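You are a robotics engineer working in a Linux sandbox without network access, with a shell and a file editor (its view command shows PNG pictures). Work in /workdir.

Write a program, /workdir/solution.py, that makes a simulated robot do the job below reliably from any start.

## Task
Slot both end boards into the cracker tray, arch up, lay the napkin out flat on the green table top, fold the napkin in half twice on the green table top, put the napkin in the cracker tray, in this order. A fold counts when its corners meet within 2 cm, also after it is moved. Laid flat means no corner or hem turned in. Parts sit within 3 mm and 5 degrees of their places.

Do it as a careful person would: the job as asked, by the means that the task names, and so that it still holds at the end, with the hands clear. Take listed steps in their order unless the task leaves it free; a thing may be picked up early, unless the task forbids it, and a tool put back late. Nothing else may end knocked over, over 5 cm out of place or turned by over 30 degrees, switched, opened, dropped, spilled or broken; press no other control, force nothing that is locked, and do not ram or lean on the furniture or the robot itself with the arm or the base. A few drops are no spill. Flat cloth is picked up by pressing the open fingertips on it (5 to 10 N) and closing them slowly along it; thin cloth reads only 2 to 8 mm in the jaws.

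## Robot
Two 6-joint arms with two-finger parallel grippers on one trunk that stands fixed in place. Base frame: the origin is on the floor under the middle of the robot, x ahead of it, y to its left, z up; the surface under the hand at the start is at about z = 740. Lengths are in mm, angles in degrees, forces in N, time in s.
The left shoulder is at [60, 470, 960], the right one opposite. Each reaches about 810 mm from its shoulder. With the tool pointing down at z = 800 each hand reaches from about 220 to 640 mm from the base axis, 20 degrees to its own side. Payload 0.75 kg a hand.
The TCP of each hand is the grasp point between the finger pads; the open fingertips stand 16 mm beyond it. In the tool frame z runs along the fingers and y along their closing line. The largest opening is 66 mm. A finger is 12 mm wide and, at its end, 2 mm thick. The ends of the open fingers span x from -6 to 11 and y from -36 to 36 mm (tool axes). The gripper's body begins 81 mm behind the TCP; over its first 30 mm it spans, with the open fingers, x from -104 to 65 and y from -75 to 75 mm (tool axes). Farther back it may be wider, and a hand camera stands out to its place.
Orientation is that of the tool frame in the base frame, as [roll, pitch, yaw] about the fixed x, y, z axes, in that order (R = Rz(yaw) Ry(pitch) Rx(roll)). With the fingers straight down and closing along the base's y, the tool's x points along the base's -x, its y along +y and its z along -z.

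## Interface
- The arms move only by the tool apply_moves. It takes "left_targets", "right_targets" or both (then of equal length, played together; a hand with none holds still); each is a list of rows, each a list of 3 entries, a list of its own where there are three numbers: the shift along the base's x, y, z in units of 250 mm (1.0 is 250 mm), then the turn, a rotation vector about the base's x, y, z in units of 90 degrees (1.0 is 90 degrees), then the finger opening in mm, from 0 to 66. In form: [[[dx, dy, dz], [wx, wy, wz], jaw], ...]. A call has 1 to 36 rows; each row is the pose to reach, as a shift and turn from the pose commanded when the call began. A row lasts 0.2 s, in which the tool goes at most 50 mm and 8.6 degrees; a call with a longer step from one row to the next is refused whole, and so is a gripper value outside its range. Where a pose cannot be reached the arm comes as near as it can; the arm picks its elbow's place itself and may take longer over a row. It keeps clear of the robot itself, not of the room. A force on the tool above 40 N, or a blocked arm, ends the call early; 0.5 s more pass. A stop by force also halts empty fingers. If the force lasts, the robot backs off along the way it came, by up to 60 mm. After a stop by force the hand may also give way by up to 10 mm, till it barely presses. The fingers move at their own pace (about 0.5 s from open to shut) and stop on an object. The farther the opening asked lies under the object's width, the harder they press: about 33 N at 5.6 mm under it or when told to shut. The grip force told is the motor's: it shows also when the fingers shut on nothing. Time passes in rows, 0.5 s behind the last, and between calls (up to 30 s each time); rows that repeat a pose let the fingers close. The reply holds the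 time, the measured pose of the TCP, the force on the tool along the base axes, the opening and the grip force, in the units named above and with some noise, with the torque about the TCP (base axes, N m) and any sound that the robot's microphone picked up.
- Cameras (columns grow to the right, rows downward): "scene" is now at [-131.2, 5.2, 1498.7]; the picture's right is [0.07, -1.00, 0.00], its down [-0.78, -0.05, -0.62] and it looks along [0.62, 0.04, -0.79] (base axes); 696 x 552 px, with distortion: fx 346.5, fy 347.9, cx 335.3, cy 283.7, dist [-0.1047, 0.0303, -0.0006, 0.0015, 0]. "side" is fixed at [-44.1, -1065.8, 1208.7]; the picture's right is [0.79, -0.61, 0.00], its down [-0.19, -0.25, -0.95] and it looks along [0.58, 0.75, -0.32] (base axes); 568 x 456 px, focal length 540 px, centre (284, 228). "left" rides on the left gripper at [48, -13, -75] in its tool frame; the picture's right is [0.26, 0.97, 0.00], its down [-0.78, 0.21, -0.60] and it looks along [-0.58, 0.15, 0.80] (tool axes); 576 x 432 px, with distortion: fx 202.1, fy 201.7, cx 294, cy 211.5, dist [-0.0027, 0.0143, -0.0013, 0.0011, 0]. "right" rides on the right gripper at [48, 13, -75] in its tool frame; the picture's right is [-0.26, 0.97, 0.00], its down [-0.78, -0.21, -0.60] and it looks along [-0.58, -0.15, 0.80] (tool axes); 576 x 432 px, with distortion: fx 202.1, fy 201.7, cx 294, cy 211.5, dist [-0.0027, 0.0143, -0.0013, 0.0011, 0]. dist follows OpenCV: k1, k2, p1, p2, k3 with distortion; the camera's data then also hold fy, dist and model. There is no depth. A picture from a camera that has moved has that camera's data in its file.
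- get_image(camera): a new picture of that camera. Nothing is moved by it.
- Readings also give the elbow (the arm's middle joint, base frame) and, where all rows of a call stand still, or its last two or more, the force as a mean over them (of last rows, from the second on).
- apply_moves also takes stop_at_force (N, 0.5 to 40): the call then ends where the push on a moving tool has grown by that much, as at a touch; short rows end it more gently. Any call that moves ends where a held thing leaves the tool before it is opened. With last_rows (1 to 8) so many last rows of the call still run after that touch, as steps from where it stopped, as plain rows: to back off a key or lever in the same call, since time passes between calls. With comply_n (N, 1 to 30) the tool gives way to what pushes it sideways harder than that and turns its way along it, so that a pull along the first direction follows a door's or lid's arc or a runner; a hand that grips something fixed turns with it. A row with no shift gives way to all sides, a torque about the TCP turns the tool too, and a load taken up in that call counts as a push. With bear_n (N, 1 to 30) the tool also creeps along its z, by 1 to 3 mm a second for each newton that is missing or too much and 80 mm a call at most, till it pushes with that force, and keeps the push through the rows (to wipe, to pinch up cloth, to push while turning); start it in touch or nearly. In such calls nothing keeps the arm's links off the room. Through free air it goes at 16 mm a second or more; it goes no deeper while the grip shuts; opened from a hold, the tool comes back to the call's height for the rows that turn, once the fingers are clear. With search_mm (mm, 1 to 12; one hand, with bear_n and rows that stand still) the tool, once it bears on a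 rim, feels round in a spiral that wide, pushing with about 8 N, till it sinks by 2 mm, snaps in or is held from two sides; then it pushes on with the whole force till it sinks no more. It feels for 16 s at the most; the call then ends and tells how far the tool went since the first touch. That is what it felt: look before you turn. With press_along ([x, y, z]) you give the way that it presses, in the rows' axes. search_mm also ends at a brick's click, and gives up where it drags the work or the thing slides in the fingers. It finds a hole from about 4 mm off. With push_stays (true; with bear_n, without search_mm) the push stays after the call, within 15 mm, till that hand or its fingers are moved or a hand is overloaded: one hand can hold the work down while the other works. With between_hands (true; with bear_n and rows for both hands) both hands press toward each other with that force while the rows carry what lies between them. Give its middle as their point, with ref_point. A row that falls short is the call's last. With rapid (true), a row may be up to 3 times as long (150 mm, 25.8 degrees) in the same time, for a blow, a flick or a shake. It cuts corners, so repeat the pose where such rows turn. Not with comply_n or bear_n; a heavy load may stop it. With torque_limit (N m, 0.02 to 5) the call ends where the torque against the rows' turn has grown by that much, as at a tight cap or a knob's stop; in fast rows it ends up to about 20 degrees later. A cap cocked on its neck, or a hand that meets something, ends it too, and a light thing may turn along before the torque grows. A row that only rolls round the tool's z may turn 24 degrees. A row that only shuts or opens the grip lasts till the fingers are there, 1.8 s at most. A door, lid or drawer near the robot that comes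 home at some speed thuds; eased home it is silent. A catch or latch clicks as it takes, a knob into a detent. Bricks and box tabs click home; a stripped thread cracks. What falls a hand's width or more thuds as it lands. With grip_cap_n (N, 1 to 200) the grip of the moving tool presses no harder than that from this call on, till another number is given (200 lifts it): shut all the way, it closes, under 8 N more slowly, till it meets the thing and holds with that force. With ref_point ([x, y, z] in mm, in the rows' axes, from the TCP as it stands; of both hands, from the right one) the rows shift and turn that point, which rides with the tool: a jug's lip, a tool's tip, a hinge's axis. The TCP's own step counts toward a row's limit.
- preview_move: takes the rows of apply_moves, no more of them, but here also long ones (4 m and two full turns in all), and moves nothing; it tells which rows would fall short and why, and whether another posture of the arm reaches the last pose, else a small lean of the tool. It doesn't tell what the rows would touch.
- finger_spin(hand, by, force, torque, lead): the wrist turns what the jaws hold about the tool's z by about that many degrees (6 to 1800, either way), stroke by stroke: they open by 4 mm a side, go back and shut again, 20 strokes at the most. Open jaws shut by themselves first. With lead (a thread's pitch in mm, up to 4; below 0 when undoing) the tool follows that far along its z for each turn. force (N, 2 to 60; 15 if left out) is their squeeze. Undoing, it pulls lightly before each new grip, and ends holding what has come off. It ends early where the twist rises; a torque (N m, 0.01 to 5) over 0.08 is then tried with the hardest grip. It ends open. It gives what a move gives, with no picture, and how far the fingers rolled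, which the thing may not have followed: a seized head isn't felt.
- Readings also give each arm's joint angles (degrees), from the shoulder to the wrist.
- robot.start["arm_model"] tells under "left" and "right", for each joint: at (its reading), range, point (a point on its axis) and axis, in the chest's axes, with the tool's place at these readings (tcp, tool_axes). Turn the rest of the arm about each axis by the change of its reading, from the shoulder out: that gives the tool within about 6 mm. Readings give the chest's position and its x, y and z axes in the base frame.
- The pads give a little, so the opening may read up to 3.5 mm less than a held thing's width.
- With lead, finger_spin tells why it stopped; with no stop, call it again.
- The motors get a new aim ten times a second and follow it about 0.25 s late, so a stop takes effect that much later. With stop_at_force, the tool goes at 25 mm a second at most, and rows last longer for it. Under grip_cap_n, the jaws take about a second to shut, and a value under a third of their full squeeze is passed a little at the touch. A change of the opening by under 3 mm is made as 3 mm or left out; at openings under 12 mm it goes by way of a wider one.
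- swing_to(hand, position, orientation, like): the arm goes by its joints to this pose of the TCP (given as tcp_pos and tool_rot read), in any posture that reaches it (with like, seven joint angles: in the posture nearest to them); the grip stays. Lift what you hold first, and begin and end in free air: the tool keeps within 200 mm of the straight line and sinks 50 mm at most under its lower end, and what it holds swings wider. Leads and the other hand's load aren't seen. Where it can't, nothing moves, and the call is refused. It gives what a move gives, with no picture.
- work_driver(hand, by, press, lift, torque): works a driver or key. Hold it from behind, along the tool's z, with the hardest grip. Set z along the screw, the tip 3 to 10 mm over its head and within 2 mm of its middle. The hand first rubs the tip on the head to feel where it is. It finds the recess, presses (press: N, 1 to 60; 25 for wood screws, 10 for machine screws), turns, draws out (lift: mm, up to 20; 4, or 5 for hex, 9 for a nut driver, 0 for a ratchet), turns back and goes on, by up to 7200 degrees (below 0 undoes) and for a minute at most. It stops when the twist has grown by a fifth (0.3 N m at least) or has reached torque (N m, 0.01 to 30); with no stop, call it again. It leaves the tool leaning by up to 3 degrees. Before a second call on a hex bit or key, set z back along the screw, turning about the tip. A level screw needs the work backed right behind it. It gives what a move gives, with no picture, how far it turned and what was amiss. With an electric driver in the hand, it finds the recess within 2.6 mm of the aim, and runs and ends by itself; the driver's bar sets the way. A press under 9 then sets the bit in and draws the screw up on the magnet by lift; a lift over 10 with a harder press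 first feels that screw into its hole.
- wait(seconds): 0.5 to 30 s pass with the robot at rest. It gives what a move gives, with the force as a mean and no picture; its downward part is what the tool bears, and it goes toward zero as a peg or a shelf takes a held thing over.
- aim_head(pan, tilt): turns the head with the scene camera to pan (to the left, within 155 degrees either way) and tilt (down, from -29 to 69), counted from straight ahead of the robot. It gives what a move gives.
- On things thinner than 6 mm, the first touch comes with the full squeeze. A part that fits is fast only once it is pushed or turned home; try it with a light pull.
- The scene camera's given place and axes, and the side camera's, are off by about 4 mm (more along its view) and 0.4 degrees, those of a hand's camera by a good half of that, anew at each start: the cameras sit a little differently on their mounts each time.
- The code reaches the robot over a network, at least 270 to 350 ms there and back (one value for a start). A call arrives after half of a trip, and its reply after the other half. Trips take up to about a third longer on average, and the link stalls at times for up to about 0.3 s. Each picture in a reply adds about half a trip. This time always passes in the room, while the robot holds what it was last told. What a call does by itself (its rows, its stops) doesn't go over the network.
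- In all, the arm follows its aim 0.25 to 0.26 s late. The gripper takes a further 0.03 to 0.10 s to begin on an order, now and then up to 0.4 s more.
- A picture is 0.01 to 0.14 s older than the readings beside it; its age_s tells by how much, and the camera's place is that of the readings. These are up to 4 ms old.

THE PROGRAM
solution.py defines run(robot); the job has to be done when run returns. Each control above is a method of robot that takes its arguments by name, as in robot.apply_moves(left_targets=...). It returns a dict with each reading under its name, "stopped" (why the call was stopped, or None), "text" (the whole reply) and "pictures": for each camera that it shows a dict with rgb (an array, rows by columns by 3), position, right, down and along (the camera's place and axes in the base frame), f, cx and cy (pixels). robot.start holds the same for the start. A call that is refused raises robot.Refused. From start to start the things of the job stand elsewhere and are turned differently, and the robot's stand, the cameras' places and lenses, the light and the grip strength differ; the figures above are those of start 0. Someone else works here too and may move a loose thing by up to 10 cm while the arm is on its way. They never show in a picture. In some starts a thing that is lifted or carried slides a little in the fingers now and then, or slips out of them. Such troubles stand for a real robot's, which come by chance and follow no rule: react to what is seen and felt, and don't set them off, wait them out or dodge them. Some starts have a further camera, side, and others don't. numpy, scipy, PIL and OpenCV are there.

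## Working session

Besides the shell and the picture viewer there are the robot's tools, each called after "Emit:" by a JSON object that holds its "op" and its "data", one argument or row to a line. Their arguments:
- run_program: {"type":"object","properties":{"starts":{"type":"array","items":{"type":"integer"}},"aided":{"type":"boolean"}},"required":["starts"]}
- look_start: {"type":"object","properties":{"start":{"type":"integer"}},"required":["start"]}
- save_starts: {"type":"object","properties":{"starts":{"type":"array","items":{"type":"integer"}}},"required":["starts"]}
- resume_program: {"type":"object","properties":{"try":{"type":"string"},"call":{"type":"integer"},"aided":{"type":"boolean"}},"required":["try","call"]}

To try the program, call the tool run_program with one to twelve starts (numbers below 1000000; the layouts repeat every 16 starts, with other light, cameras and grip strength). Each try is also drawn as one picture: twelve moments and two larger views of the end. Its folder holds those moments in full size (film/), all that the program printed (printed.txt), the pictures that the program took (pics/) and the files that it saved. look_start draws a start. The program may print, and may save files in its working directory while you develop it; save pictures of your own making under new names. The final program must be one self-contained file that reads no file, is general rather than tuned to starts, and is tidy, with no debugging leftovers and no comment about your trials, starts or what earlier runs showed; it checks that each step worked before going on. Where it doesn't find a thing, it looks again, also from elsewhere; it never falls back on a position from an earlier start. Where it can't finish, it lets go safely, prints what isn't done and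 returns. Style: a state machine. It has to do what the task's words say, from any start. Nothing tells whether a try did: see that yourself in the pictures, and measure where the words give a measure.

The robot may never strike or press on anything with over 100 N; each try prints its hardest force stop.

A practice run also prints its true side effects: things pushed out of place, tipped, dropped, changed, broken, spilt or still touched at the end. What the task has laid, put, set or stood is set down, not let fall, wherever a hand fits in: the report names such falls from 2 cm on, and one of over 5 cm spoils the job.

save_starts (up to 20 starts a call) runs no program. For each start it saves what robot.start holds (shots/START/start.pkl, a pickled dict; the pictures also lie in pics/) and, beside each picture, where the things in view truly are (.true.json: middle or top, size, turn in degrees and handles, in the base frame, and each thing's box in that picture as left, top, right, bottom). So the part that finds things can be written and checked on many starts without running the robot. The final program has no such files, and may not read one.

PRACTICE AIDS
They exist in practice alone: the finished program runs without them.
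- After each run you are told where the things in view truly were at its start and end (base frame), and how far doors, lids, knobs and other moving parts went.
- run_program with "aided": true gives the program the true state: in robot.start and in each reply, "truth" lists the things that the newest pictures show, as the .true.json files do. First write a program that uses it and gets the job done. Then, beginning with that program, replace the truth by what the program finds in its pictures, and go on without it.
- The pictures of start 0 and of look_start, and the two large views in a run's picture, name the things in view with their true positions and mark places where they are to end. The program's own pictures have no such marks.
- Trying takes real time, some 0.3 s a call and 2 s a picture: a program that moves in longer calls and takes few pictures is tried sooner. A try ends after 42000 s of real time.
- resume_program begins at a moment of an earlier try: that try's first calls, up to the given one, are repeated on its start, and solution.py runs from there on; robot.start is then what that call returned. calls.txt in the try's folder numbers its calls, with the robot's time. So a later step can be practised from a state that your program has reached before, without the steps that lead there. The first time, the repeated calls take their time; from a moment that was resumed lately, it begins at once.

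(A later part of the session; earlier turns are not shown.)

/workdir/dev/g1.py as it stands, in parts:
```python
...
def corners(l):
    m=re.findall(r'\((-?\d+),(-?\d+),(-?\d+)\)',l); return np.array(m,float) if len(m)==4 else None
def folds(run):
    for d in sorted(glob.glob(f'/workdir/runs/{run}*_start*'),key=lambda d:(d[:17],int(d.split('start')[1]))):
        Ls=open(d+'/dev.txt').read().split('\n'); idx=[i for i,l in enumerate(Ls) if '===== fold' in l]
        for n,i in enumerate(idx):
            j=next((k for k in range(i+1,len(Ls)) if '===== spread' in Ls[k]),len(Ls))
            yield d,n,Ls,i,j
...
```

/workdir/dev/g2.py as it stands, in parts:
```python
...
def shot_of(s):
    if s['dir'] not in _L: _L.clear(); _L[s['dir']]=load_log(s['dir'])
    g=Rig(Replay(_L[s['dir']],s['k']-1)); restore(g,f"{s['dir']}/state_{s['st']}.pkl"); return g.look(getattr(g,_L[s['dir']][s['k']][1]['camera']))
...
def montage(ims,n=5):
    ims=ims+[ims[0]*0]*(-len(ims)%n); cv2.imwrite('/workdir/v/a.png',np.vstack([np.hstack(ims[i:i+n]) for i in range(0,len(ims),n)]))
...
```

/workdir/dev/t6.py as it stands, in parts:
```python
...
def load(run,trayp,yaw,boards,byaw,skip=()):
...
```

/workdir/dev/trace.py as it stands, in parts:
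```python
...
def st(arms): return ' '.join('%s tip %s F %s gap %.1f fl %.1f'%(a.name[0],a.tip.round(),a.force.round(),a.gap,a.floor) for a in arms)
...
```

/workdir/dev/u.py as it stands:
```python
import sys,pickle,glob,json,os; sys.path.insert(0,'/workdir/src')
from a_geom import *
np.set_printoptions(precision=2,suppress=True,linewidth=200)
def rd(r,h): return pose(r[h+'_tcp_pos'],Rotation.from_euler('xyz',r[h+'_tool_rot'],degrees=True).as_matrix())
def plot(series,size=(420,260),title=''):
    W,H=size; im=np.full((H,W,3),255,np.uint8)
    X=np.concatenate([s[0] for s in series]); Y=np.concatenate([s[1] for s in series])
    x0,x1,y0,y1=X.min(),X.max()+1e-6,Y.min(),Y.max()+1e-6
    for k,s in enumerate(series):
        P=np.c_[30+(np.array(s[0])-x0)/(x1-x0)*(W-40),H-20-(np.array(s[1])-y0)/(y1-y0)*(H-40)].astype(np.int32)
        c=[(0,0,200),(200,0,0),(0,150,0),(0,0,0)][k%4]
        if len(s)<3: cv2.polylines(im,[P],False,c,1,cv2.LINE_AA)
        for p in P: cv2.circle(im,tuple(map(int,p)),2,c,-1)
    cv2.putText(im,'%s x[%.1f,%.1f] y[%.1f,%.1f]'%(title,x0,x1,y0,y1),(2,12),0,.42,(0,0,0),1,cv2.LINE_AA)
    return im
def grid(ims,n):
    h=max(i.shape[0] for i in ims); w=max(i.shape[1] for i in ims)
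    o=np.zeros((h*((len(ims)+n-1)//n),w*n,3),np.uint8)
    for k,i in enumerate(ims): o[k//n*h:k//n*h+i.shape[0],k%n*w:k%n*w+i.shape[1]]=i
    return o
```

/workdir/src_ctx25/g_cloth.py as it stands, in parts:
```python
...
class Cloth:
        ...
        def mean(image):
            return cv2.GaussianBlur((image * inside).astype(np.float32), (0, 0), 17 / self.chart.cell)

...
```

```bash
cd /workdir; cat dev/g3.py; python3 dev/g3.py 094 | head -150
```

```text
# offsets of layers in the napkin's own frame (lateral ccw, radial) at each stage, relative to the bottom layer
from g1 import *
import pickle,math
def table(run):
  for d,n,Ls,i,j in folds(run):
    seg=Ls[i:j]; rel=[l for l in seg if '] released' in l]
    if len(rel)<2: continue
    L=pickle.load(open(d+'/log.pkl','rb'))
    flat=corners([l for l in Ls[:i] if 'VIEW' in l][-1]); A=corners(rel[0]); st=np.argsort(A[:,1]); S,M=st[:2],st[2:]
    far=flat[:,0]>flat[:,0].mean(); T,B=(S if far[S[0]] else S[::-1]); I,O=(M if far[M[0]] else M[::-1])
    out='%s.%d o%+3.0f '%(d.split('start')[1].rjust(3),n,(A[B]-A[T]+A[O]-A[I])[1]/2); last=None; sight=0
    for l in seg[seg.index(rel[1]):]:
        if not('VIEW' in l or '] sight' in l): continue
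        k=int(l.split()[0][1:]); t=[t for t in L[k][2]['truth'] if t['name']=='napkin'][0]; C=np.array(t['own_corners']); r=(C[[B,T]].mean(0)-t['centre'])[:2]; r/=np.linalg.norm(r); w=np.array([-r[1],r[0]])
        a=math.degrees(math.atan2(r[1],r[0])); D=(C-C[B])[:,:2]
        s=' '.join('%3.0f,%-3.0f'%(D[q]@w,D[q]@r) for q in (T,I,O))
        if 'VIEW' in l and (last is None or abs((a-last+180)%360-180)>12 or 'stowed True' in l):
            out+='|%s %s'%('TRAY' if 'stowed True' in l else '' if last is None else '%+4.0f'%((a-last+180)%360-180),s)
        elif 'VIEW' in l: out+='|G %s'%s
        last=a
    print(out)
if __name__=='__main__': table(sys.argv[1])
 96.0 o +3 |   2,8    -6,0    15,-1 | +97   1,8    -5,0    18,-2 | +37   2,8    -5,0    19,-2 |G   2,8    -5,0    19,-2 |TRAY  -2,2    -9,-3    8,-6 
 96.1 o -2 |   2,-1   -7,-1   17,-10|+103   2,-0   -7,-1   30,-9 | +33   2,-1   -7,-2   29,-9 |G   2,2    -5,-3   14,-4 |TRAY   1,-0   -8,-6   12,-13
 98.0 o -5 |   4,-0   -8,0    13,-11| +60   4,-0   -8,0    26,-13| +57   4,-0   -9,0    35,-18|G   2,-0   -5,1    17,-12|TRAY   2,0    -7,-1   20,-14
 98.1 o -6 |   5,2    -8,2    22,-11| +66   5,2    -7,2    23,-11| +59   5,1    -7,1    31,-16|G   5,1    -7,1    31,-16|TRAY   4,-1   -0,-5   39,-23
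 99.0 o-11 |  13,-5   11,-9   35,-17|+105  13,-4   11,-9   51,-19|G   1,-2   -1,-6   10,-3 |TRAY   3,-2   -6,-7   13,-14
 99.1 o -2 |   1,-0   -8,0    19,-8 | +79   1,1    -8,-0   26,-9 | +35   1,1    -5,1    30,-9 |G   4,1     0,1    10,2  |TRAY  -0,-1   -5,-5    8,-8 
100.0 o -4 |   3,0   -14,1    16,-6 | +68   2,-0  -13,1    21,-6 | +58   3,-0  -12,1    25,-7 |G   2,-0   -2,1    10,-2 |TRAY   4,-2   -2,-4   19,-15
100.1 o-11 |   4,-5   -8,-1   13,-13| +72   3,-5   -8,-2   18,-11| +54   4,-5   -7,-1   21,-12|G   4,-5   -7,-1   21,-12|TRAY  -7,-11  -8,-5   34,-27
101.0 o -8 |  13,3    -3,5    24,-5 | +88  12,3    -3,5    40,-7 | +36  13,2    -0,4    43,-13|G   2,4    -5,0    12,-0 |TRAY   1,-1   -8,-7   14,-12
101.1 o +6 |  -1,8    -0,-1   13,4  |+108   0,7     1,-2   19,3  |G   2,7     1,-2   11,6  |TRAY  -2,5    -6,-5    8,-0 
102.0 o+11 |  -9,8     8,-1   16,7  |+137  -9,7     8,-1   15,7  |G  -2,4     7,-1    8,6  |TRAY  -4,3     4,-3    6,-3 
102.1 o -6 |   6,-3   -8,4    27,-15|+108   6,-2   -7,4    32,-13
102.2 o -2 |   2,-1   -6,0    21,-36|+130   3,-0   -5,1    22,-34|G   3,-0   -5,1    22,-34|TRAY   6,-7   -2,-7   14,-41
103.0 o +6 |  -2,7     2,-3   22,0  | +68  -2,7     1,-3   30,-5 | +71  -1,6     3,-2   29,-4 |G  -3,0     1,-3    8,1  |TRAY  -2,2    -1,-10   7,-10
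103.1 o +2 |  -3,1    -4,-3    8,3  |+111  -3,1    -4,-2   15,3  | +20  -3,1    -4,-2   15,3  |G  -1,2    -5,-4    6,1  |TRAY  -1,2     3,-11  16,-12
104.0 o -2 |   3,1    -4,2    13,-6 | +86   4,2    -3,2    16,-7 | +50   3,1    -3,1    15,-5 |G   2,1    -6,0     0,-4 |TRAY   1,-2   -8,-6   -2,-13
104.1 o +4 |   5,3     0,-6   21,-5 | +73   5,4    -0,-7   33,-9 | +59   5,4     0,-7   34,-9 |G   4,4    -2,-2    7,-7 |TRAY  -3,3   -10,-6    7,-2 
105.0 o -9 |   8,-2  -19,8    14,3  | +67   7,-1  -19,7    18,2  | +51   7,-2  -20,7    18,3  |G   8,-2   -8,7     1,8  |TRAY   9,-4   -6,-12  21,-15
105.1 o +5 |   0,6    23,-62  13,0  |+103  -0,5    25,-63  11,1  | +37  -0,5    24,-62  12,1  |G  -0,5    24,-62  12,1  |TRAY   0,0    27,-62   1,-2 
106.0 o -3 |   5,0     0,1    29,-13| +71   4,1    -0,1    31,-12| +38   5,1     0,1    36,-14|G   2,0     0,0    17,-9 |TRAY   2,1    -7,-8   19,-18
106.1 o -3 |   6,4    10,4    26,-11| +66   6,4    10,3    29,-10| +42   7,4    11,3    41,-22|G   7,4    11,3    41,-22|TRAY   5,1     9,-4   34,-22
107.0 o -6 |   5,-4  -13,2    18,-7 | +89   5,-4  -12,1    22,-8 | +37   5,-4  -11,1    22,-8 |G   2,-1   -6,-0   10,-5 |TRAY   3,-3   -6,-5   19,-15
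107.1 o -5 |   1,-0   -3,2    26,-63| +75   2,0    -3,1    24,-62| +30   2,-0   -3,2    24,-63|G   2,-0   -3,2    24,-63|TRAY   3,-1   -5,-6   23,-71
```

```bash
cd /workdir; cat dev/trace.py dev/harness.py dev/e52.py; cat dev/g2.py
```

```text
def safe(f,*a,**k):
    try: f(*a,**k)
    except Exception as e: note('HOOK FAILED',repr(e))
def wrapm(owner,name,after=None,before=None):
    f=getattr(owner,name) if not isinstance(owner,dict) else owner[name]
    def g(*a,**k):
        if before: safe(before,*a,**k)
        try: r=f(*a,**k)
        except Setback as e:
            note('SETBACK in',name,e); raise
        if after: safe(after,r,*a,**k)
        return r
    if isinstance(owner,dict): owner[name]=g
    else: setattr(owner,name,g)
def tb():
    return [(t['name'][:5],t['centre'],t['yaw'],t['tilt']) for n in ('cracker tray','end board') for t in R.thing(n)]
def keepjob(J):
    d=dict(head=J.rig.head_error,arms={a.name:(a.offsets,a.mount,a.side,a.jaw) for a in (J.left,J.right)},floor=(J.left.floor,J.right.floor),
      tray=None if J.tray is None else J.tray[0].frame.world,extra=None if J.tray is None else J.tray[0].frame.world,grip=J.joiner.grip,
      vars={k:v for k,v in vars(J).items() if k not in('rig','arms','left','right','joiner','hands','tray','table','cloth','plan')})
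    try: pickle.dump(d,open('state_%d.pkl'%(len(R.log)-1),'wb'))
    except Exception as e: note('keep failed',e)
    R.save()
def restorejob(J,path):
    d=pickle.load(open(path,'rb')); restore(J.rig,path); vars(J).update(d.get('vars',{}))
    J.visits={**dict.fromkeys(STATES,0),**J.visits}; J.setbacks={**dict.fromkeys(STATES,0),**J.setbacks}
    J.tray=tray_bodies(d['extra'],J.seated); J.joiner.grip=d.get('grip'); J.left.floor,J.right.floor=d.get('floor',(0,0))
def trace_states():
    for n in STATES:
        wrapm(Job,n,before=lambda J,n=n:(note('=====',n),keepjob(J)))
def watch_after(r,J,shots,free,others=()):
    held=[b for b in free if b.frame.parent is shots[0].hand]
    D=inverse(J.drift)@J.arm.pose
    note('watch',(r*100).round().tolist(),'drift',D[:3,3]-J.arm.pose[:3,3],turn_vector(J.drift[:3,:3].T))
    note('   fit',[(b.frame.world[:3,3].round(1).tolist(),round(yaw_of(b.frame.world),1)) for b in free],[b.frame.play.change for b in held],'true',tb())
wrapm(Joiner,'measure',watch_after)
wrapm(Joiner,'go',lambda r,J,path,**k:note('go err',(inverse(J.drift)@J.arm.pose)[:3,3]-path[-1][:3,3],turn_vector((inverse(J.drift)@J.arm.pose)[:3,:3]@path[-1][:3,:3].T),'F',J.arm.force,'gap',J.arm.gap))
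wrapm(Joiner,'take',lambda r,J,*a:note('took gap',J.arm.gap,'F',J.arm.force,J.grip[:3,3],tb()))
wrapm(Joiner,'pull',lambda r,J,*a:note('pulled',tb()))
wrapm(Joiner,'lift',lambda r,J,*a:note('lifted',J.arm.gap,tb()))
wrapm(Joiner,'seat',lambda r,J,*a:note('seated',tb()))
wrapm(globals(),'plan_pull',lambda r,*a:note('plan pull',r[0][1,3],yaw_of(r[0])))
wrapm(globals(),'calibrate',lambda r,rig,sc,views,t:note('calib',len(views),r[:3,3],yaw_of(r),rig.left.offsets,rig.right.offsets,tb()))
trace_states()
def nap():
    n=R.thing('napkin')
    return (n[0]['own_corners'],'top',n[0]['top_z'],'open',n[0]['lies_open']) if n else ('unseen',)
def naps():
    n=R.thing('napkin')
    if not n: return 'unseen'
    C=np.array(n[0]['own_corners']); D=spatial.distance.pdist(C)
    return ' '.join('(%d,%d,%d)'%(c[0],c[1],c[2]-740) for c in C)+' top %d open %.2f d %s'%(n[0]['top_z']-740,n[0]['lies_open'],np.sort(D).round().astype(int))
def st(arms): return ' '.join('%s tip %s F %s gap %.1f fl %.1f'%(a.name[0],a.tip.round(),a.force.round(),a.gap,a.floor) for a in arms)
def view_after(r,J):
    c=J.cloth; note('VIEW',naps(),'stowed',J.table.stowed is not None,'near',J.table.near)
    if c is not None: note('   cloth',c.corners[:,:2].round().astype(int).tolist(),'len',c.lengths.round(),'blunt',c.blunt.round(),'rag',c.ragged.round(),'area %.2f skew %.0f flaws %.1f'%(c.share,c.skew,c.flaws()))
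wrapm(Job,'view_napkin',view_after)
wrapm(Hands,'pinch',lambda r,H,poses,*a:note('pinch',st(poses),naps()))
wrapm(Hands,'follow',lambda r,H,paths,*a,**k:note('follow',st(paths),naps()))
wrapm(Hands,'release',lambda r,H,arms,*a,**k:note('released',naps()))
wrapm(Hands,'draw',lambda r,H,paths,*a,**k:note('drawn',naps()))
wrapm(Hands,'unpinch',lambda r,H,arms,*a,**k:note('unpinched',naps()))
wrapm(Hands,'stretch',lambda r,H,a,b:(note('stretched',st([a,b]),'span %.0f'%np.linalg.norm(a.tip-b.tip)),H.rig.look()))
def posenote(poses): return ' '.join('%s %s yaw %.0f lean %.0f%s'%(a.name[0],tip_of(T)[:2].round(),tool_yaw(T),math.degrees(math.acos(min(-T[2,2],1))),' askew'*bool(askew(T))) for a,T in poses.items())
wrapm(Hands,'take',before=lambda H,poses,*a,**k:note('take',posenote(poses)))
wrapm(Hands,'draw',before=lambda H,S:note('stroke',*['%s by %s'%(posenote({a:P[0]}),(tip_of(P[-1])-tip_of(P[0]))[:2].round()) for a,P in S.items()]))
def laynote(lay): return 'end %s line %d travel %s run %d'%(lay.end[:2],lay.line,lay.travel[:2],lay.run)
wrapm(globals(),'plan_opening',lambda r,t,p,h,way:note('lay',laynote(r[0]),'FLIP' if r[0].way!=way else '',posenote({a:P[-1] for a,P in r[1].items()})))
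wrapm(globals(),'plan_fold',lambda r,*a:note('lay',r and laynote(r[1])))
wrapm(Cloth,'edges',lambda r,*a:note('edges',[(round(float(c),1),a[:2].astype(int).tolist(),b[:2].astype(int).tolist()) for c,a,b in r[:3]]))
wrapm(Job,'inspect',lambda r,J:note('END',naps(),tb()))
wrapm(Hands,'lay_out',lambda r,H,paths,*a:note('laid out',naps()))
wrapm(Hands,"bear",lambda r,H,rows,f,**k:note('  bear',f,*['%s tip %s tilt %.1f gap %.1f'%(a.name[0],a.tip.round(1),tilt_of(a.pose),a.gap) for a in rows],naps()[-22:]))
wrapm(globals(),'find_corner',lambda r,s,c,o:note('corner',c,'->',r,'out',o[:2]))
wrapm(Hands,'twist',lambda r,H,*a:note('twisted',naps()),before=lambda H,a,A,B:note('twist',posenote({a:A}),posenote({a:B})))
wrapm(Hands,"bite",lambda r,H,P,pin,arm,*a:H.rig.look(arm),before=lambda H,P,*a:note("bite",posenote(P)))
wrapm(Hands,'tips',lambda r,H,a,*k:note('sight',r[0][:2],'spread %.0f'%r[1],naps()))
wrapm(Hands,'straddle',lambda r,H,a,T,g,*o:note('straddled miss',(a.tip-g)[:2],naps()))
wrapm(Hands,"gather",before=lambda H,P,*a:note("gather",posenote(P)))
wrapm(Hands,'smooth',lambda r,H,*a:note('smoothed',naps()),before=lambda H,a,A,B:note('smooth',posenote({a:A}),posenote({a:B})))
wrapm(globals(),'plan_tidy',lambda r,t,a,c,o,s:note('plan_tidy',r and (posenote({a:r[0]}),r[1])))
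wrapm(Job,'tidy',lambda r,J:note('END',naps(),tb()))
def bnote(T): 
    M=T@BOARD_MIDDLE; return '%s yaw %.0f tilt %.0f'%(M[:3,3].round(),yaw_of(M),math.degrees(math.acos(np.clip(M[2,2],-1,1))))
wrapm(globals(),'spot_board',lambda r,*a:note('spot',r and bnote(r[0]),tb()))
wrapm(Joiner,'locate',lambda r,J,*a:note('located',bnote(r),tb()))
wrapm(Joiner,'close_on',lambda r,J,*a:note('closed gap',J.arm.gap,J.grip[:3,3],tb()),before=lambda J,b,o,g,*a:note('close on',posenote({J.arm:b[0].frame.world@g}),g[:3,3]))
wrapm(Joiner,'pass_on',lambda r,J:(note('passed',J.helper.gap,J.helper.force,J.arm.force),J.rig.look()))
wrapm(Joiner,'turn_upright',lambda r,J:note('upright',bnote(r),J.helper.gap))
wrapm(globals(),'plan_picking',lambda r,a,b,o,m:m==1.0 and note('plan_picking',r is not None))


# ================= dev harness (not part of the final program)
import pickle, time, traceback, os, sys
np.set_printoptions(precision=1, suppress=True, linewidth=200)
def _strip(r):
    r = dict(r)
    if r.get("pictures"): r["pictures"] = {k: {a: b for a, b in p.items() if a != "rgb"} for k, p in r["pictures"].items()}
    return r
class Recorder:
    def __init__(s, robot):
        s._r, s.start, s.Refused = robot, robot.start, robot.Refused
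        s.log = [("start", {}, _strip(robot.start), 0)]; s.truth = robot.start.get("truth"); s.t0 = time.time(); s.time = robot.start.get("time", 0)
        s.out = open("dev.txt", "w")
    def __getattr__(s, name):
        def f(**k):
            t = time.time()
            try: r = getattr(s._r, name)(**k)
            except s.Refused as e:
                s.log.append((name, k, {"refused": str(e)}, time.time() - t)); s.note("REFUSED", name, str(e)[:300]); raise
            s.log.append((name, k, _strip(r), time.time() - t))
            if r.get("truth"): s.truth = r["truth"]
            s.time = r.get("time", s.time)
            if r.get("stopped"): s.note("  stopped:", str(r["stopped"])[:200])
            for l in r.get("text", "").split("\n"):
                if "reach" in l or "sound" in l or "heard" in l: s.note("  text:", l[:200])
            return r
        return f
    def thing(s, name): return [t for t in s.truth or [] if t["name"] == name and "centre" in t]
    def note(s, *a):
        print("[%d t%.0f r%.0f]" % (len(s.log) - 1, s.time, time.time() - s.t0), *a, file=s.out); s.out.flush()
    def save(s): pickle.dump(s.log, open("log.pkl", "wb"))
R = None
def note(*a): R.note(*a)
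def keep(rig, extra=None):
    pickle.dump(dict(head=rig.head_error, extra=extra, arms={a.name: (a.offsets, a.mount, a.side, a.jaw) for a in (rig.left, rig.right)}), open("state_%d.pkl" % (len(R.log) - 1), "wb"))
    R.note("kept state")
def restore(rig, path):
    d = pickle.load(open(path, "rb")); rig.head_error = d["head"]; rig.head_doubt=(1.0,0.12)
    for a in (rig.left, rig.right): a.offsets, a.mount, a.side, a.jaw = d["arms"][a.name]
    return d["extra"]
def run(robot):
    global R
    R = Recorder(robot)
    try: experiment(R)
    except Exception:
        R.note(traceback.format_exc()); print(traceback.format_exc()[-150:])
    finally:
        R.save(); print("calls", len(R.log) - 1, "sim %.0f real %.0f" % (R.time, time.time() - R.t0))
CAP,CAP2=3700,4500
def experiment(R):
    J=Job(R); J.deadline+=1e5; state='orient'; seq=''; cap=CAP; again=False
    while True:
        if state=='done':
            seq+=' => %d %s '%(J.steps_done,naps()[-22:])
            if again or J.steps_done<4 or time.time()-R.t0>CAP2-500: break
            again=True; cap=CAP2; state='spread'; note('RETEST')
        late=time.time()-R.t0>cap
        if late and (again and state!='set_down' or state in("hang","drag","shove","turn","retrieve","peel")): seq+='$'; break
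        seq+={'spread':'','check_fold':'','set_down':'!','shove':'i','smooth':'m','draw_back':'','stow':'T','fold':'F','fetch_board':'b','seat_board':'','orient':'','count_boards':'?','tidy':'y','inspect':''}.get(state,state[0])
        state=J.step(state)
    keepjob(J); print(); print(seq,J.steps_done,naps()[-40:])
# collect all 'sight' moments of a run: rectified crop + truth -> sights_RUN.pkl
from v import *
from g1 import corners
import multiprocessing as mp
def collect(d):
    Ls=open(d+'/dev.txt').read().split('\n'); L=load_log(d); out=[]
    st=sorted(int(f.split('_')[-1][:-4]) for f in glob.glob(d+'/state_*.pkl') if os.path.getsize(f)>500)
    good=[]
    for s in st:
        try: pickle.load(open(f'{d}/state_{s}.pkl','rb')); good.append(s)
        except Exception: pass
    state=None; n=-1
    for l in Ls:
        if '=====' in l: state=l.split()[-1]; n+=state=='fold'
        if '] sight' in l:
            k=int(l.split()[0][1:]); g=Rig(Replay(L,k-1)); restore(g,f'{d}/state_{good[-1]}.pkl'); shot=None
            C=np.array([t for t in L[k][2]['truth'] if t['name']=='napkin'][0]['own_corners']); mid=np.array([t for t in L[k][2]['truth'] if t['name']=='napkin'][0]['centre'])
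            m=re.search(r'sight \[\s*(\S+)\s+(\S+)\s*\] spread (\d+)',l); c=np.array([float(m.group(1)),float(m.group(2)),TABLE_Z+2+8*(state=='tidy')])
            out.append(dict(name='%s.%d@%d'%(d.split('start')[1],n,k),dir=d,k=k,state=state,st=good[-1],C=C,c=c,o=unit((c-mid)*[1,1,0]),seen=int(m.group(3)),true=spatial.distance.pdist(C).max()))
    return out
_L={}
def shot_of(s):
    if s['dir'] not in _L: _L.clear(); _L[s['dir']]=load_log(s['dir'])
    g=Rig(Replay(_L[s['dir']],s['k']-1)); restore(g,f"{s['dir']}/state_{s['st']}.pkl"); return g.look(getattr(g,_L[s['dir']][s['k']][1]['camera']))
def crop(s,shot,res=0.4,a=(-95,25),b=60,mark=True):
    ahead,aside=np.meshgrid(np.arange(a[1],a[0],-res),np.arange(b,-b,-res),indexing='ij'); o=s['o']; w=np.cross(UP,o)
    P=s['c']+ahead[...,None]*o+aside[...,None]*w; px=shot.pixels(P.reshape(-1,3)).reshape(*ahead.shape,2).astype(np.float32)
    im=cv2.remap(shot.rgb[:,:,::-1].astype(np.uint8),px[...,0],px[...,1],cv2.INTER_CUBIC)
    if mark:
        for c in s['C']:
            q=shot.on_level(shot.pixels([c]),s['c'][2])[0]-s['c']; cv2.circle(im,(int((b-q@w)/res),int((a[1]-q@o)/res)),3,(255,0,255),-1)
        cv2.putText(im,'%s %d/%d'%(s['name'],s['seen'],s['true']),(3,14),0,0.45,(255,255,255),1)
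    return im
def montage(ims,n=5):
    ims=ims+[ims[0]*0]*(-len(ims)%n); cv2.imwrite('/workdir/v/a.png',np.vstack([np.hstack(ims[i:i+n]) for i in range(0,len(ims),n)]))
if __name__=='__main__':
    run=sys.argv[1]
    with mp.Pool(2) as p: S=sum(p.map(collect,sorted(glob.glob(f'/workdir/runs/{run}_start*'))),[])
    pickle.dump(S,open(f'sights_{run}.pkl','wb')); print(len(S))
    B=[s for s in S if s['true']-s['seen']>12]; print(len(B))
    montage([crop(s,shot_of(s)) for s in B[:20]])
```

```bash
cd /workdir; cat dev/g1.py | head -30; grep -n "=====\|VIEW\|released\|twisted\|sight" runs/094_start98/dev.txt | sed -n '1,200p' | awk '/===== fold/{f=1} f' | cut -c1-190 | head -40; ls runs/094_start98 runs/094_start98/film; ls runs/094_start98/pics | wc -l
```

```text
# per fold: stage table. usage g1.py 094
import re,sys,glob,numpy as np
from scipy import spatial
def corners(l):
    m=re.findall(r'\((-?\d+),(-?\d+),(-?\d+)\)',l); return np.array(m,float) if len(m)==4 else None
def folds(run):
    for d in sorted(glob.glob(f'/workdir/runs/{run}*_start*'),key=lambda d:(d[:17],int(d.split('start')[1]))):
        Ls=open(d+'/dev.txt').read().split('\n'); idx=[i for i,l in enumerate(Ls) if '===== fold' in l]
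        for n,i in enumerate(idx):
            j=next((k for k in range(i+1,len(Ls)) if '===== spread' in Ls[k]),len(Ls))
            yield d,n,Ls,i,j
if __name__=='__main__':
  for d,n,Ls,i,j in folds(sys.argv[1]):
    seg=Ls[i:j]; rel=[l for l in seg if '] released' in l]
    if len(rel)<2: continue
    mx=lambda C:spatial.distance.pdist(C).max()
    flat=corners([l for l in Ls[:i] if 'VIEW' in l][-1]); A,B=corners(rel[0]),corners(rel[1])
    st=np.argsort(A[:,1]); S,M=st[:2],st[2:]   # static, moving
    # top layer after fold 1 = the near or far hem? far hem lands first (bottom)
    far=flat[:,0]>flat[:,0].mean(); sb,stp=(S if far[S[0]] else S[::-1]); mb,mt=(M if far[M[0]] else M[::-1])
    f=lambda v:'(%3d,%3d,%2d)'%tuple(v)
    out='%s.%d c%s f1 S %s M %s | swing rel. to static bottom: T%s in%s out%s =%2.0f |'%(d.split('start')[1].rjust(3),n,seg[0].split()[0][1:].ljust(3),f(A[stp]-A[sb]),f(A[mt]-A[mb]),f(B[stp]-B[sb]),f(B[mt]-B[sb]),f(B[mb]-B[sb]),mx(B))
    for l in seg:
        C=corners(l)
        if C is None: continue
        if 'twisted' in l: out+=' a%.0f'%mx(C)
        if '] sight' in l: out+=' [%s]%.0f'%(re.search(r'spread (\d+)',l).group(1),mx(C))
        if '] released' in l and l not in rel[:2]: out+=' TRAY%.0f'%mx(C)
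    print(out)
121:[157 t364 r609] ===== fold
130:[167 t396 r690] released (455,-72,1) (458,-69,2) (464,280,2) (461,273,1) top 20 open 0.50 d [  4   8 342 345 349 352]
132:[172 t420 r776] released (455,-73,1) (458,-70,2) (449,-79,1) (457,-56,5) top 21 open 0.26 d [ 4  8 13 14 18 25]
133:[172 t420 r776] ===== check_fold
134:[174 t425 r780] VIEW (455,-73,1) (458,-70,2) (449,-79,1) (457,-56,5) top 21 open 0.26 d [ 4  8 13 14 18 25] stowed False near 244.0
136:[174 t425 r780] ===== aim
140:[181 t446 r837] twisted (468,53,1) (467,57,1) (470,45,1) (450,76,4) top 23 open 0.27 d [ 4  8 12 26 29 37]
141:[181 t446 r837] ===== check_fold
142:[183 t451 r843] VIEW (468,53,1) (467,57,1) (470,45,1) (450,76,4) top 23 open 0.27 d [ 4  8 12 26 29 37] stowed False near 244.0
144:[183 t451 r843] ===== aim
148:[190 t469 r897] twisted (411,137,1) (407,138,1) (419,134,1) (372,132,3) top 24 open 0.27 d [ 4  9 13 36 39 47]
149:[190 t469 r897] ===== check_fold
150:[192 t475 r902] VIEW (411,137,1) (407,138,1) (419,134,1) (372,132,3) top 24 open 0.27 d [ 4  9 13 36 39 47] stowed False near 244.0
152:[192 t475 r902] ===== gather
154:[194 t481 r907] sight [390.5 137.7] spread 47 (411,137,1) (407,138,1) (419,134,1) (372,132,3) top 24 open 0.27 d [ 4  9 13 36 39 47]
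160:[205 t497 r981] sight [387.1 139.1] spread 40 (403,139,1) (401,139,2) (411,137,2) (373,134,4) top 26 open 0.25 d [ 2  8 10 29 31 38]
166:[219 t516 r1075] sight [388.9 146.2] spread 7 (391,142,1) (389,141,2) (396,142,3) (372,134,5) top 26 open 0.25 d [ 2  5  7 19 21 25]
167:[220 t518 r1081] ===== check_fold
168:[222 t524 r1086] VIEW (391,142,1) (389,142,2) (396,142,3) (372,134,5) top 25 open 0.26 d [ 2  5  7 19 21 25] stowed False near 244.0
170:[222 t524 r1086] ===== stow
181:[240 t562 r1198] released (368,-266,9) (366,-267,10) (374,-263,11) (359,-289,13) top 39 open 0.25 d [ 2  7  9 23 25 30]
182:[240 t562 r1198] ===== inspect
184:[242 t569 r1203] VIEW (368,-266,9) (366,-267,10) (374,-263,11) (359,-289,13) top 39 open 0.25 d [ 2  7  9 23 25 30] stowed True near 244.0
186:[242 t569 r1203] ===== tidy
188:[244 t574 r1207] sight [ 367.3 -273.3] spread 34 (368,-266,9) (366,-267,10) (374,-263,11) (359,-289,13) top 39 open 0.25 d [ 2  7  9 23 25 30]
195:[254 t591 r1237] sight [ 368.3 -266. ] spread 4 (367,-269,9) (366,-271,10) (370,-269,9) (359,-290,12) top 39 open 0.24 d [ 2  3  5 20 23 24]
198:[255 t595 r1239] ===== spread
200:[256 t595 r1240] VIEW (367,-269,9) (366,-271,10) (370,-269,9) (359,-290,12) top 39 open 0.24 d [ 2  3  5 20 23 24] stowed True near 244.0
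201:[256 t595 r1240] ===== retrieve
208:[262 t613 r1326] ===== set_down
210:[266 t626 r1373] released (395,-49,1) (443,-77,1) (382,183,1) (370,171,1) top 53 open 0.26 d [ 17  56 221 232 259 267]
211:[266 t626 r1373] ===== spread
213:[268 t633 r1379] VIEW (395,-49,1) (443,-77,1) (382,183,1) (370,171,1) top 53 open 0.26 d [ 17  56 221 232 259 267] stowed False near 244.0
215:[268 t633 r1379] ===== peel
223:[277 t661 r1460] released (294,293,8) (347,298,14) (400,218,1) (391,219,2) top 50 open 0.33 d [  9  54  91  97 122 130]
224:[277 t661 r1460] ===== spread
226:[279 t665 r1463] VIEW (294,293,8) (347,298,14) (400,218,1) (391,219,2) top 50 open 0.33 d [  9  54  91  97 122 130] stowed False near 244.0
228:[279 t665 r1463] ===== drag
233:[285 t679 r1487] ===== spread
235:[287 t684 r1492] VIEW (312,53,2) (365,50,14) (403,-17,1) (401,-18,1) top 47 open 0.32 d [  2  54  78  78 114 115] stowed False near 244.0
runs/094_start98:
calls.txt
dev.txt
film
film.png
log.pkl
pics
printed.txt
solution.py
state_0.pkl
state_115.pkl
state_117.pkl
state_123.pkl
state_131.pkl
state_133.pkl
state_139.pkl
state_147.pkl
state_149.pkl
state_156.pkl
state_157.pkl
state_16.pkl
state_172.pkl
state_174.pkl
state_181.pkl
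state_183.pkl
state_190.pkl
state_192.pkl
state_220.pkl
state_222.pkl
state_240.pkl
state_242.pkl
state_255.pkl
state_256.pkl
state_262.pkl
state_266.pkl
state_268.pkl
state_277.pkl
state_279.pkl
state_285.pkl
state_287.pkl
state_29.pkl
state_303.pkl
state_305.pkl
state_314.pkl
state_316.pkl
state_322.pkl
state_324.pkl
state_340.pkl
state_342.pkl
state_358.pkl
state_360.pkl
state_376.pkl
state_378.pkl
state_384.pkl
state_386.pkl
state_392.pkl
state_400.pkl
state_402.pkl
state_409.pkl
state_410.pkl
state_42.pkl
state_425.pkl
state_427.pkl
state_434.pkl
state_436.pkl
state_443.pkl
state_445.pkl
state_447.pkl
state_449.pkl
state_467.pkl
state_469.pkl
state_524.pkl
state_56.pkl
state_71.pkl
state_73.pkl
state_79.pkl
state_81.pkl
state_97.pkl
state_99.pkl

runs/094_start98/film:
00_0s.png
01_71s.png
02_147s.png
03_302s.png
04_410s.png
05_569s.png
06_737s.png
07_843s.png
08_949s.png
09_1089s.png
10_1157s.png
11_1301s.png
172
```

```bash
cd /workdir; ls runs/094_start98/pics | grep png | tr '\n' ' '; cat dev/v.py | head -60
```

```text
000_left.png 000_right.png 000_scene.png 000_side.png 004_scene.png 006_right.png 008_left.png 011_right.png 013_right.png 014_left.png 018_right.png 019_left.png 022_scene.png 023_scene.png 026_right.png 027_scene.png 041_right.png 042_scene.png 050_right.png 051_scene.png 056_scene.png 059_right.png 060_scene.png 073_right.png 075_scene.png 077_right.png 078_scene.png 085_right.png 086_scene.png 091_scene.png 101_scene.png 114_scene.png 124_scene.png 136_scene.png 146_scene.png 155_scene.png 164_scene.png 173_scene.png 182_scene.png 191_scene.png 210_scene.png 220_scene.png 229_scene.png 231_left.png 242_left.png 257_left.png 260_scene.png 265_right.png 274_right.png 275_scene.png 280_scene.png 282_right.png 292_right.png 294_scene.png 307_scene.png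 318_scene.png 326_scene.png 336_scene.png 344_scene.png 355_scene.png 363_scene.png 373_scene.png 381_scene.png 391_scene.png 399_scene.png 409_scene.png 417_scene.png 425_scene.png 433_scene.png 441_scene.png 449_scene.png 467_scene.png 476_scene.png 485_scene.png 487_left.png 489_scene.png 494_right.png 503_right.png 504_scene.png 509_scene.png 511_right.png 522_right.png 532_right.png 542_right.png 553_right.png 564_right.png from u import *
import re
for f in sorted(glob.glob('/workdir/src/[b-y]_*.py')): exec(compile(open(f).read(),f,'exec'))
def draw(shot,bodies,others=(),k=2,crop=None):
    im=cv2.resize(shot.rgb[:,:,::-1].astype(np.uint8),None,fx=k,fy=k,interpolation=cv2.INTER_CUBIC)
    for c in cv2.findContours(shot.hidden,cv2.RETR_LIST,cv2.CHAIN_APPROX_NONE)[0]: cv2.polylines(im,[c*k],True,(255,128,0),1)
    A=[]
    for b in bodies:
        e=Edges(shot,b,list(bodies)+list(others))
        if not len(e.at): continue
        e.seek_edge(1.5); A.append(e.at)
        for p,w,m in zip(e.at,e.weight/e.density,e.misses()):
            cv2.circle(im,tuple(np.round(((p+.5)*k-.5)*16).astype(int)),14,(255,255,0) if w>.3 and abs(m)<.8 else (0,0,255),-1,cv2.LINE_AA,4)
    if crop and A:
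        A=np.vstack(A); a=np.maximum((A.min(0)-crop)*k,0).astype(int); b=((A.max(0)+crop)*k).astype(int); im=im[a[1]:b[1],a[0]:b[0]]
    return im
class Fake:
    class Refused(Exception): pass
    def __init__(s,start): s.start=start
    def get_image(s,camera): return {'pictures':s.start['pictures']}
def start_rig(s): return Rig(Fake(pickle.load(open(f'/workdir/shots/{s}/start.pkl','rb'))))
def start_truth(s): return json.load(open(f'/workdir/shots/{s}/pics/000_scene.true.json'))['things']
def load_log(run):
    d=glob.glob(f'/workdir/runs/{run}*')[0] if not os.path.isdir(run) else run
    L=pickle.load(open(d+'/log.pkl','rb')); files=sorted(glob.glob(d+'/pics/*.png'))
    by={}
    for f in files: by.setdefault(os.path.basename(f)[:-4].split('_')[1],[]).append(f)
    for cam,fs in by.items():
        ents=[e[2]['pictures'][cam] for e in L if cam in (e[2].get('pictures') or {})]
        for p,f in zip(ents[::-1],fs[::-1]): p['rgb']=cv2.imread(f)[:,:,::-1].copy(); p['file']=f
    return L
class Replay:
    class Refused(Exception): pass
    def __init__(s,L,at=0):
        s.L=L; s.k=at
        s.start=[e[2] for e in L[:at+1] if 'left_tcp_pos' in e[2]][-1]; s.truth=L[at][2].get('truth')
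    def thing(s, name): return [t for t in s.truth or [] if t["name"] == name and "centre" in t]
    def __getattr__(s,name):
        def f(**k):
            s.k+=1; n,_,r,_=s.L[s.k]
            assert n==name,(s.k,n,name)
            if 'refused' in r: raise s.Refused(r['refused'])
            if r.get('truth'): s.truth=r['truth']
            return r
        return f
def restore(rig, path):
    d = pickle.load(open(path, "rb")); rig.head_error = d["head"]; rig.head_doubt=(1.0,0.12)
    for a in (rig.left, rig.right): a.offsets, a.mount, a.side, a.jaw = d["arms"][a.name]
    return d["extra"]
def shot_at(L,k,state=None,**kw):
    g=Rig(Replay(L,k-1))
    if state: restore(g,state)
    cam=L[k][1]['camera']
    return g,g.look(None if cam=='scene' else getattr(g,cam),**kw)
```

```bash
cd /workdir/dev; cat > g4.py <<'E'
from g2 import *
S=pickle.load(open('sights_094.pkl','rb'))
seen=set(); B=[]
for s in S:
    key=(s['name'].split('@')[0],s['state'])
    if s['state']=='gather' and key not in seen: seen.add(key); B.append(s)
print([s['name'] for s in B])
ims=[cv2.cvtColor(shot_of(s).rgb.astype(np.uint8),cv2.COLOR_RGB2BGR) for s in B[:4]]
montage(ims,2)
E
python3 g4.py
```

```text
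['100.0@160', '100.1@509', '101.0@167', '101.1@455', '102.0@201', '102.2@597', '103.0@242', '103.1@469', '104.0@158', '104.1@491', '105.0@154', '105.1@345', '106.0@151', '106.1@528', '107.0@156', '107.1@386', '96.0@161', '96.1@290', '98.0@194', '98.1@447', '99.0@163', '99.1@385']
```

View /workdir/v/a.png

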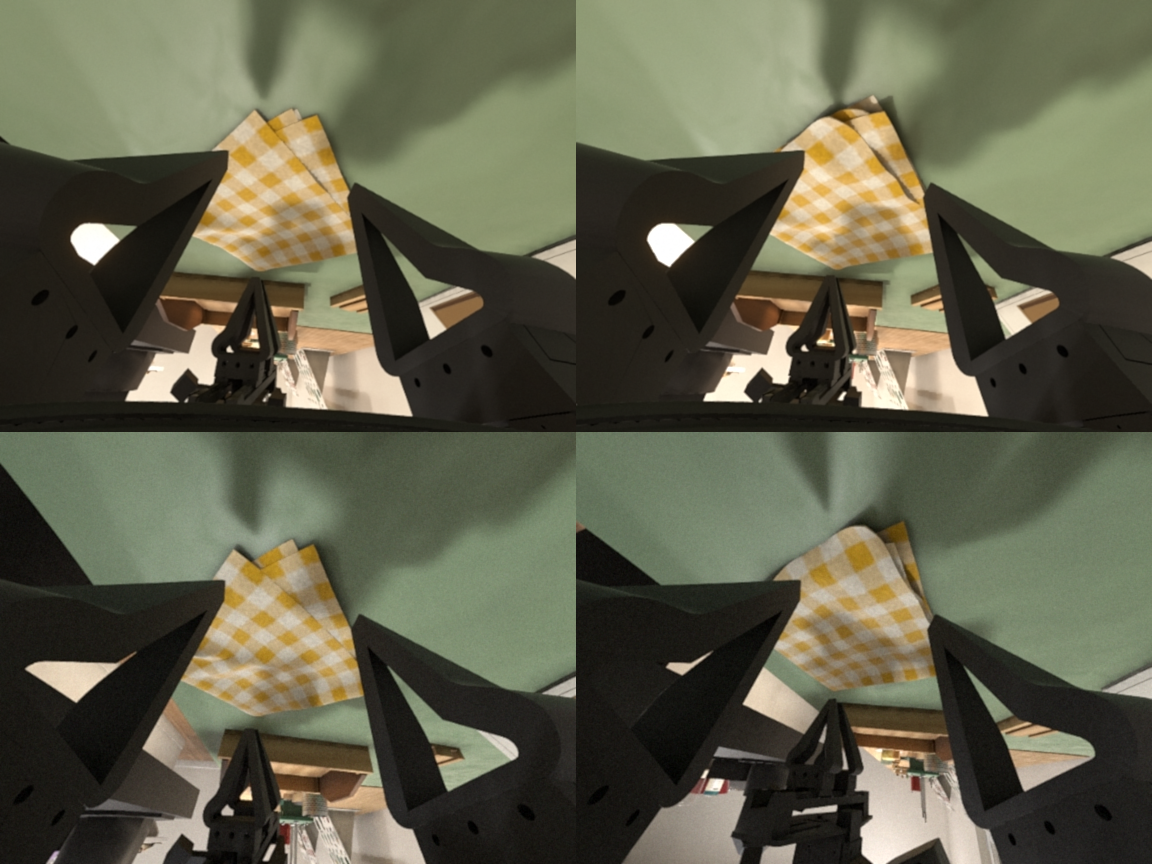

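```bash
cd /workdir/dev; cat > g5.py <<'E'
# per call offsets during stow
from g1 import *
import pickle,math
run=sys.argv[1]
for d,n,Ls,i,j in folds(run):
    seg=Ls[i:j]; rel=[l for l in seg if '] released' in l]
    if len(rel)<3: continue
    L=pickle.load(open(d+'/log.pkl','rb'))
    flat=corners([l for l in Ls[:i] if 'VIEW' in l][-1]); A=corners(rel[0]); st=np.argsort(A[:,1]); S,M=st[:2],st[2:]
    far=flat[:,0]>flat[:,0].mean(); T,B=(S if far[S[0]] else S[::-1]); I,O=(M if far[M[0]] else M[::-1])
    a=[k for k,l in enumerate(seg) if '===== stow' in l][-1]
    out=d.split('start')[1].rjust(3)+'.%d'%n
    for l in seg[a:]:
        if '===== inspect' in l: break
        tag=l.split()[3] if len(l.split())>3 else ''
        if tag not in('straddled','pinch','follow','released'): continue
        k=int(l.split()[0][1:]); t=[t for t in L[k][2]['truth'] if t['name']=='napkin'][0]; C=np.array(t['own_corners'])
        r=(C[[B,T]].mean(0)-t['centre'])[:2]; r/=np.linalg.norm(r); w=np.array([-r[1],r[0]]); D=(C-C[B])[:,:2]
        out+=' |%s '%tag[:3]+' '.join('%3.0f,%-3.0f'%(D[q]@w,D[q]@r) for q in (I,O))+' h%d'%(t['top_z']-740)
    print(out)
E
python3 g5.py 094
```

```text
 96.0 |str  -5,0    16,-2  h19 |pin  -4,0    16,-3  h33 |fol  -6,0    15,-2  h52 |fol  -9,-4    8,-6  h40 |rel  -9,-3    8,-6  h32
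 96.1 |str  -4,-3   14,-5  h23 |pin  -5,-3   14,-5  h44 |fol  -5,-4   14,-7  h43 |fol  -8,-7   12,-14 h41 |rel  -8,-6   12,-13 h40
 98.0 |str  -8,2    19,-13 h25 |pin  -9,1    19,-13 h30 |fol  -7,2    19,-13 h51 |fol  -7,-1   20,-15 h34 |rel  -7,-1   20,-14 h39
 98.1 |str  -7,2    30,-16 h25 |pin  -7,3    30,-17 h29 |fol  -6,2    29,-16 h45 |fol  -1,-6   38,-24 h35 |rel  -0,-5   39,-23 h34
 99.0 |str  -1,-7    9,-4  h30 |pin  -2,-7    9,-4  h36 |fol  -3,-8   10,-5  h53 |fol  -7,-8   11,-15 h42 |rel  -6,-7   13,-14 h42
 99.1 |str  -1,1    10,1   h19 |pin  -1,1    10,2   h35 |fol  -1,0    11,1   h52 |fol  -5,-5    8,-9  h40 |rel  -5,-5    8,-8  h44
100.0 |str  -2,1    10,-1  h19 |pin  -2,1    12,-2  h33 |fol  -3,1    13,-6  h51 |fol  -1,-4   19,-16 h39 |rel  -2,-4   19,-15 h39
100.1 |str  -9,-3   17,-15 h20 |pin  -7,-2   18,-16 h27 |fol  -8,-2   20,-14 h48 |fol  -7,-6   33,-27 h42 |rel  -8,-5   34,-27 h45
101.0 |str  -6,1    10,-2  h21 |pin  -6,1    12,-2  h34 |fol  -7,-0   13,-3  h55 |fol  -9,-8   15,-14 h42 |rel  -8,-7   14,-12 h44
101.1 |str   1,-0    9,3   h21 |pin   1,-0   13,6   h23 |fol   1,-0   15,6   h43 |fol  -7,-6    8,-0  h39 |rel  -6,-5    8,-0  h41
102.0 |str   6,-1    7,6   h25 |pin   6,-1    9,7   h28 |fol   7,-1    9,7   h56 |fol   4,-3    6,-3  h39 |rel   4,-3    6,-3  h36
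102.2 |str  -5,-0   22,-34 h22 |pin  -5,-0   22,-35 h31 |fol  -5,-0   23,-35 h48 |fol  -3,-8   14,-41 h43 |rel  -2,-7   14,-41 h42
103.0 |str   2,-2   10,2   h18 |pin   2,-2   10,2   h29 |fol   1,-2   10,-0  h48 |fol  -1,-10   8,-9  h40 |rel  -1,-10   7,-10 h39
103.1 |str  -4,-3    7,2   h20 |pin  -4,-4    7,1   h36 |fol  -6,-4    5,1   h54 |fol   3,-11  16,-12 h42 |rel   3,-11  16,-12 h38
104.0 |str  -6,-1    0,-4  h16 |pin  -5,-1    0,-5  h27 |fol  -6,-0    0,-5  h45 |fol  -8,-5   -1,-13 h35 |rel  -8,-6   -2,-13 h42
104.1 |str  -4,-1    6,-6  h20 |pin  -4,-1    7,-6  h32 |fol  -6,-3    8,-6  h53 |fol -12,-7    6,-3  h44 |rel -10,-6    7,-2  h48
105.0 |str  -9,6     1,8   h30 |pin -10,6     2,8   h34 |fol -12,6     2,7   h55 |fol  -8,-14  21,-16 h41 |rel  -6,-12  21,-15 h48
105.1 |str  24,-63  10,-0  h21 |pin  25,-64  12,2   h36 |fol  24,-64  14,4   h56 |fol  26,-62   2,-3  h40 |rel  27,-62   1,-2  h38
106.0 |str  -3,0    19,-7  h19 |pin  -4,1    18,-9  h28 |fol  -3,1    21,-10 h40 |fol  -7,-8   20,-19 h39 |rel  -7,-8   19,-18 h36
106.1 |str  10,3    40,-21 h22 |pin  10,2    34,-18 h31 |fol  10,2    35,-19 h43 |fol   9,-5   34,-23 h37 |rel   9,-4   34,-22 h33
107.0 |str  -8,0    12,-3  h22 |pin  -8,-0   13,-4  h24 |fol  -8,1    14,-5  h35 |fol  -6,-6   19,-15 h41 |rel  -6,-5   19,-15 h45
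107.1 |str  -3,1    25,-63 h20 |pin  -4,2    22,-63 h36 |fol  -4,0    23,-64 h54 |fol  -4,-6   22,-72 h43 |rel  -5,-6   23,-71 h39
```

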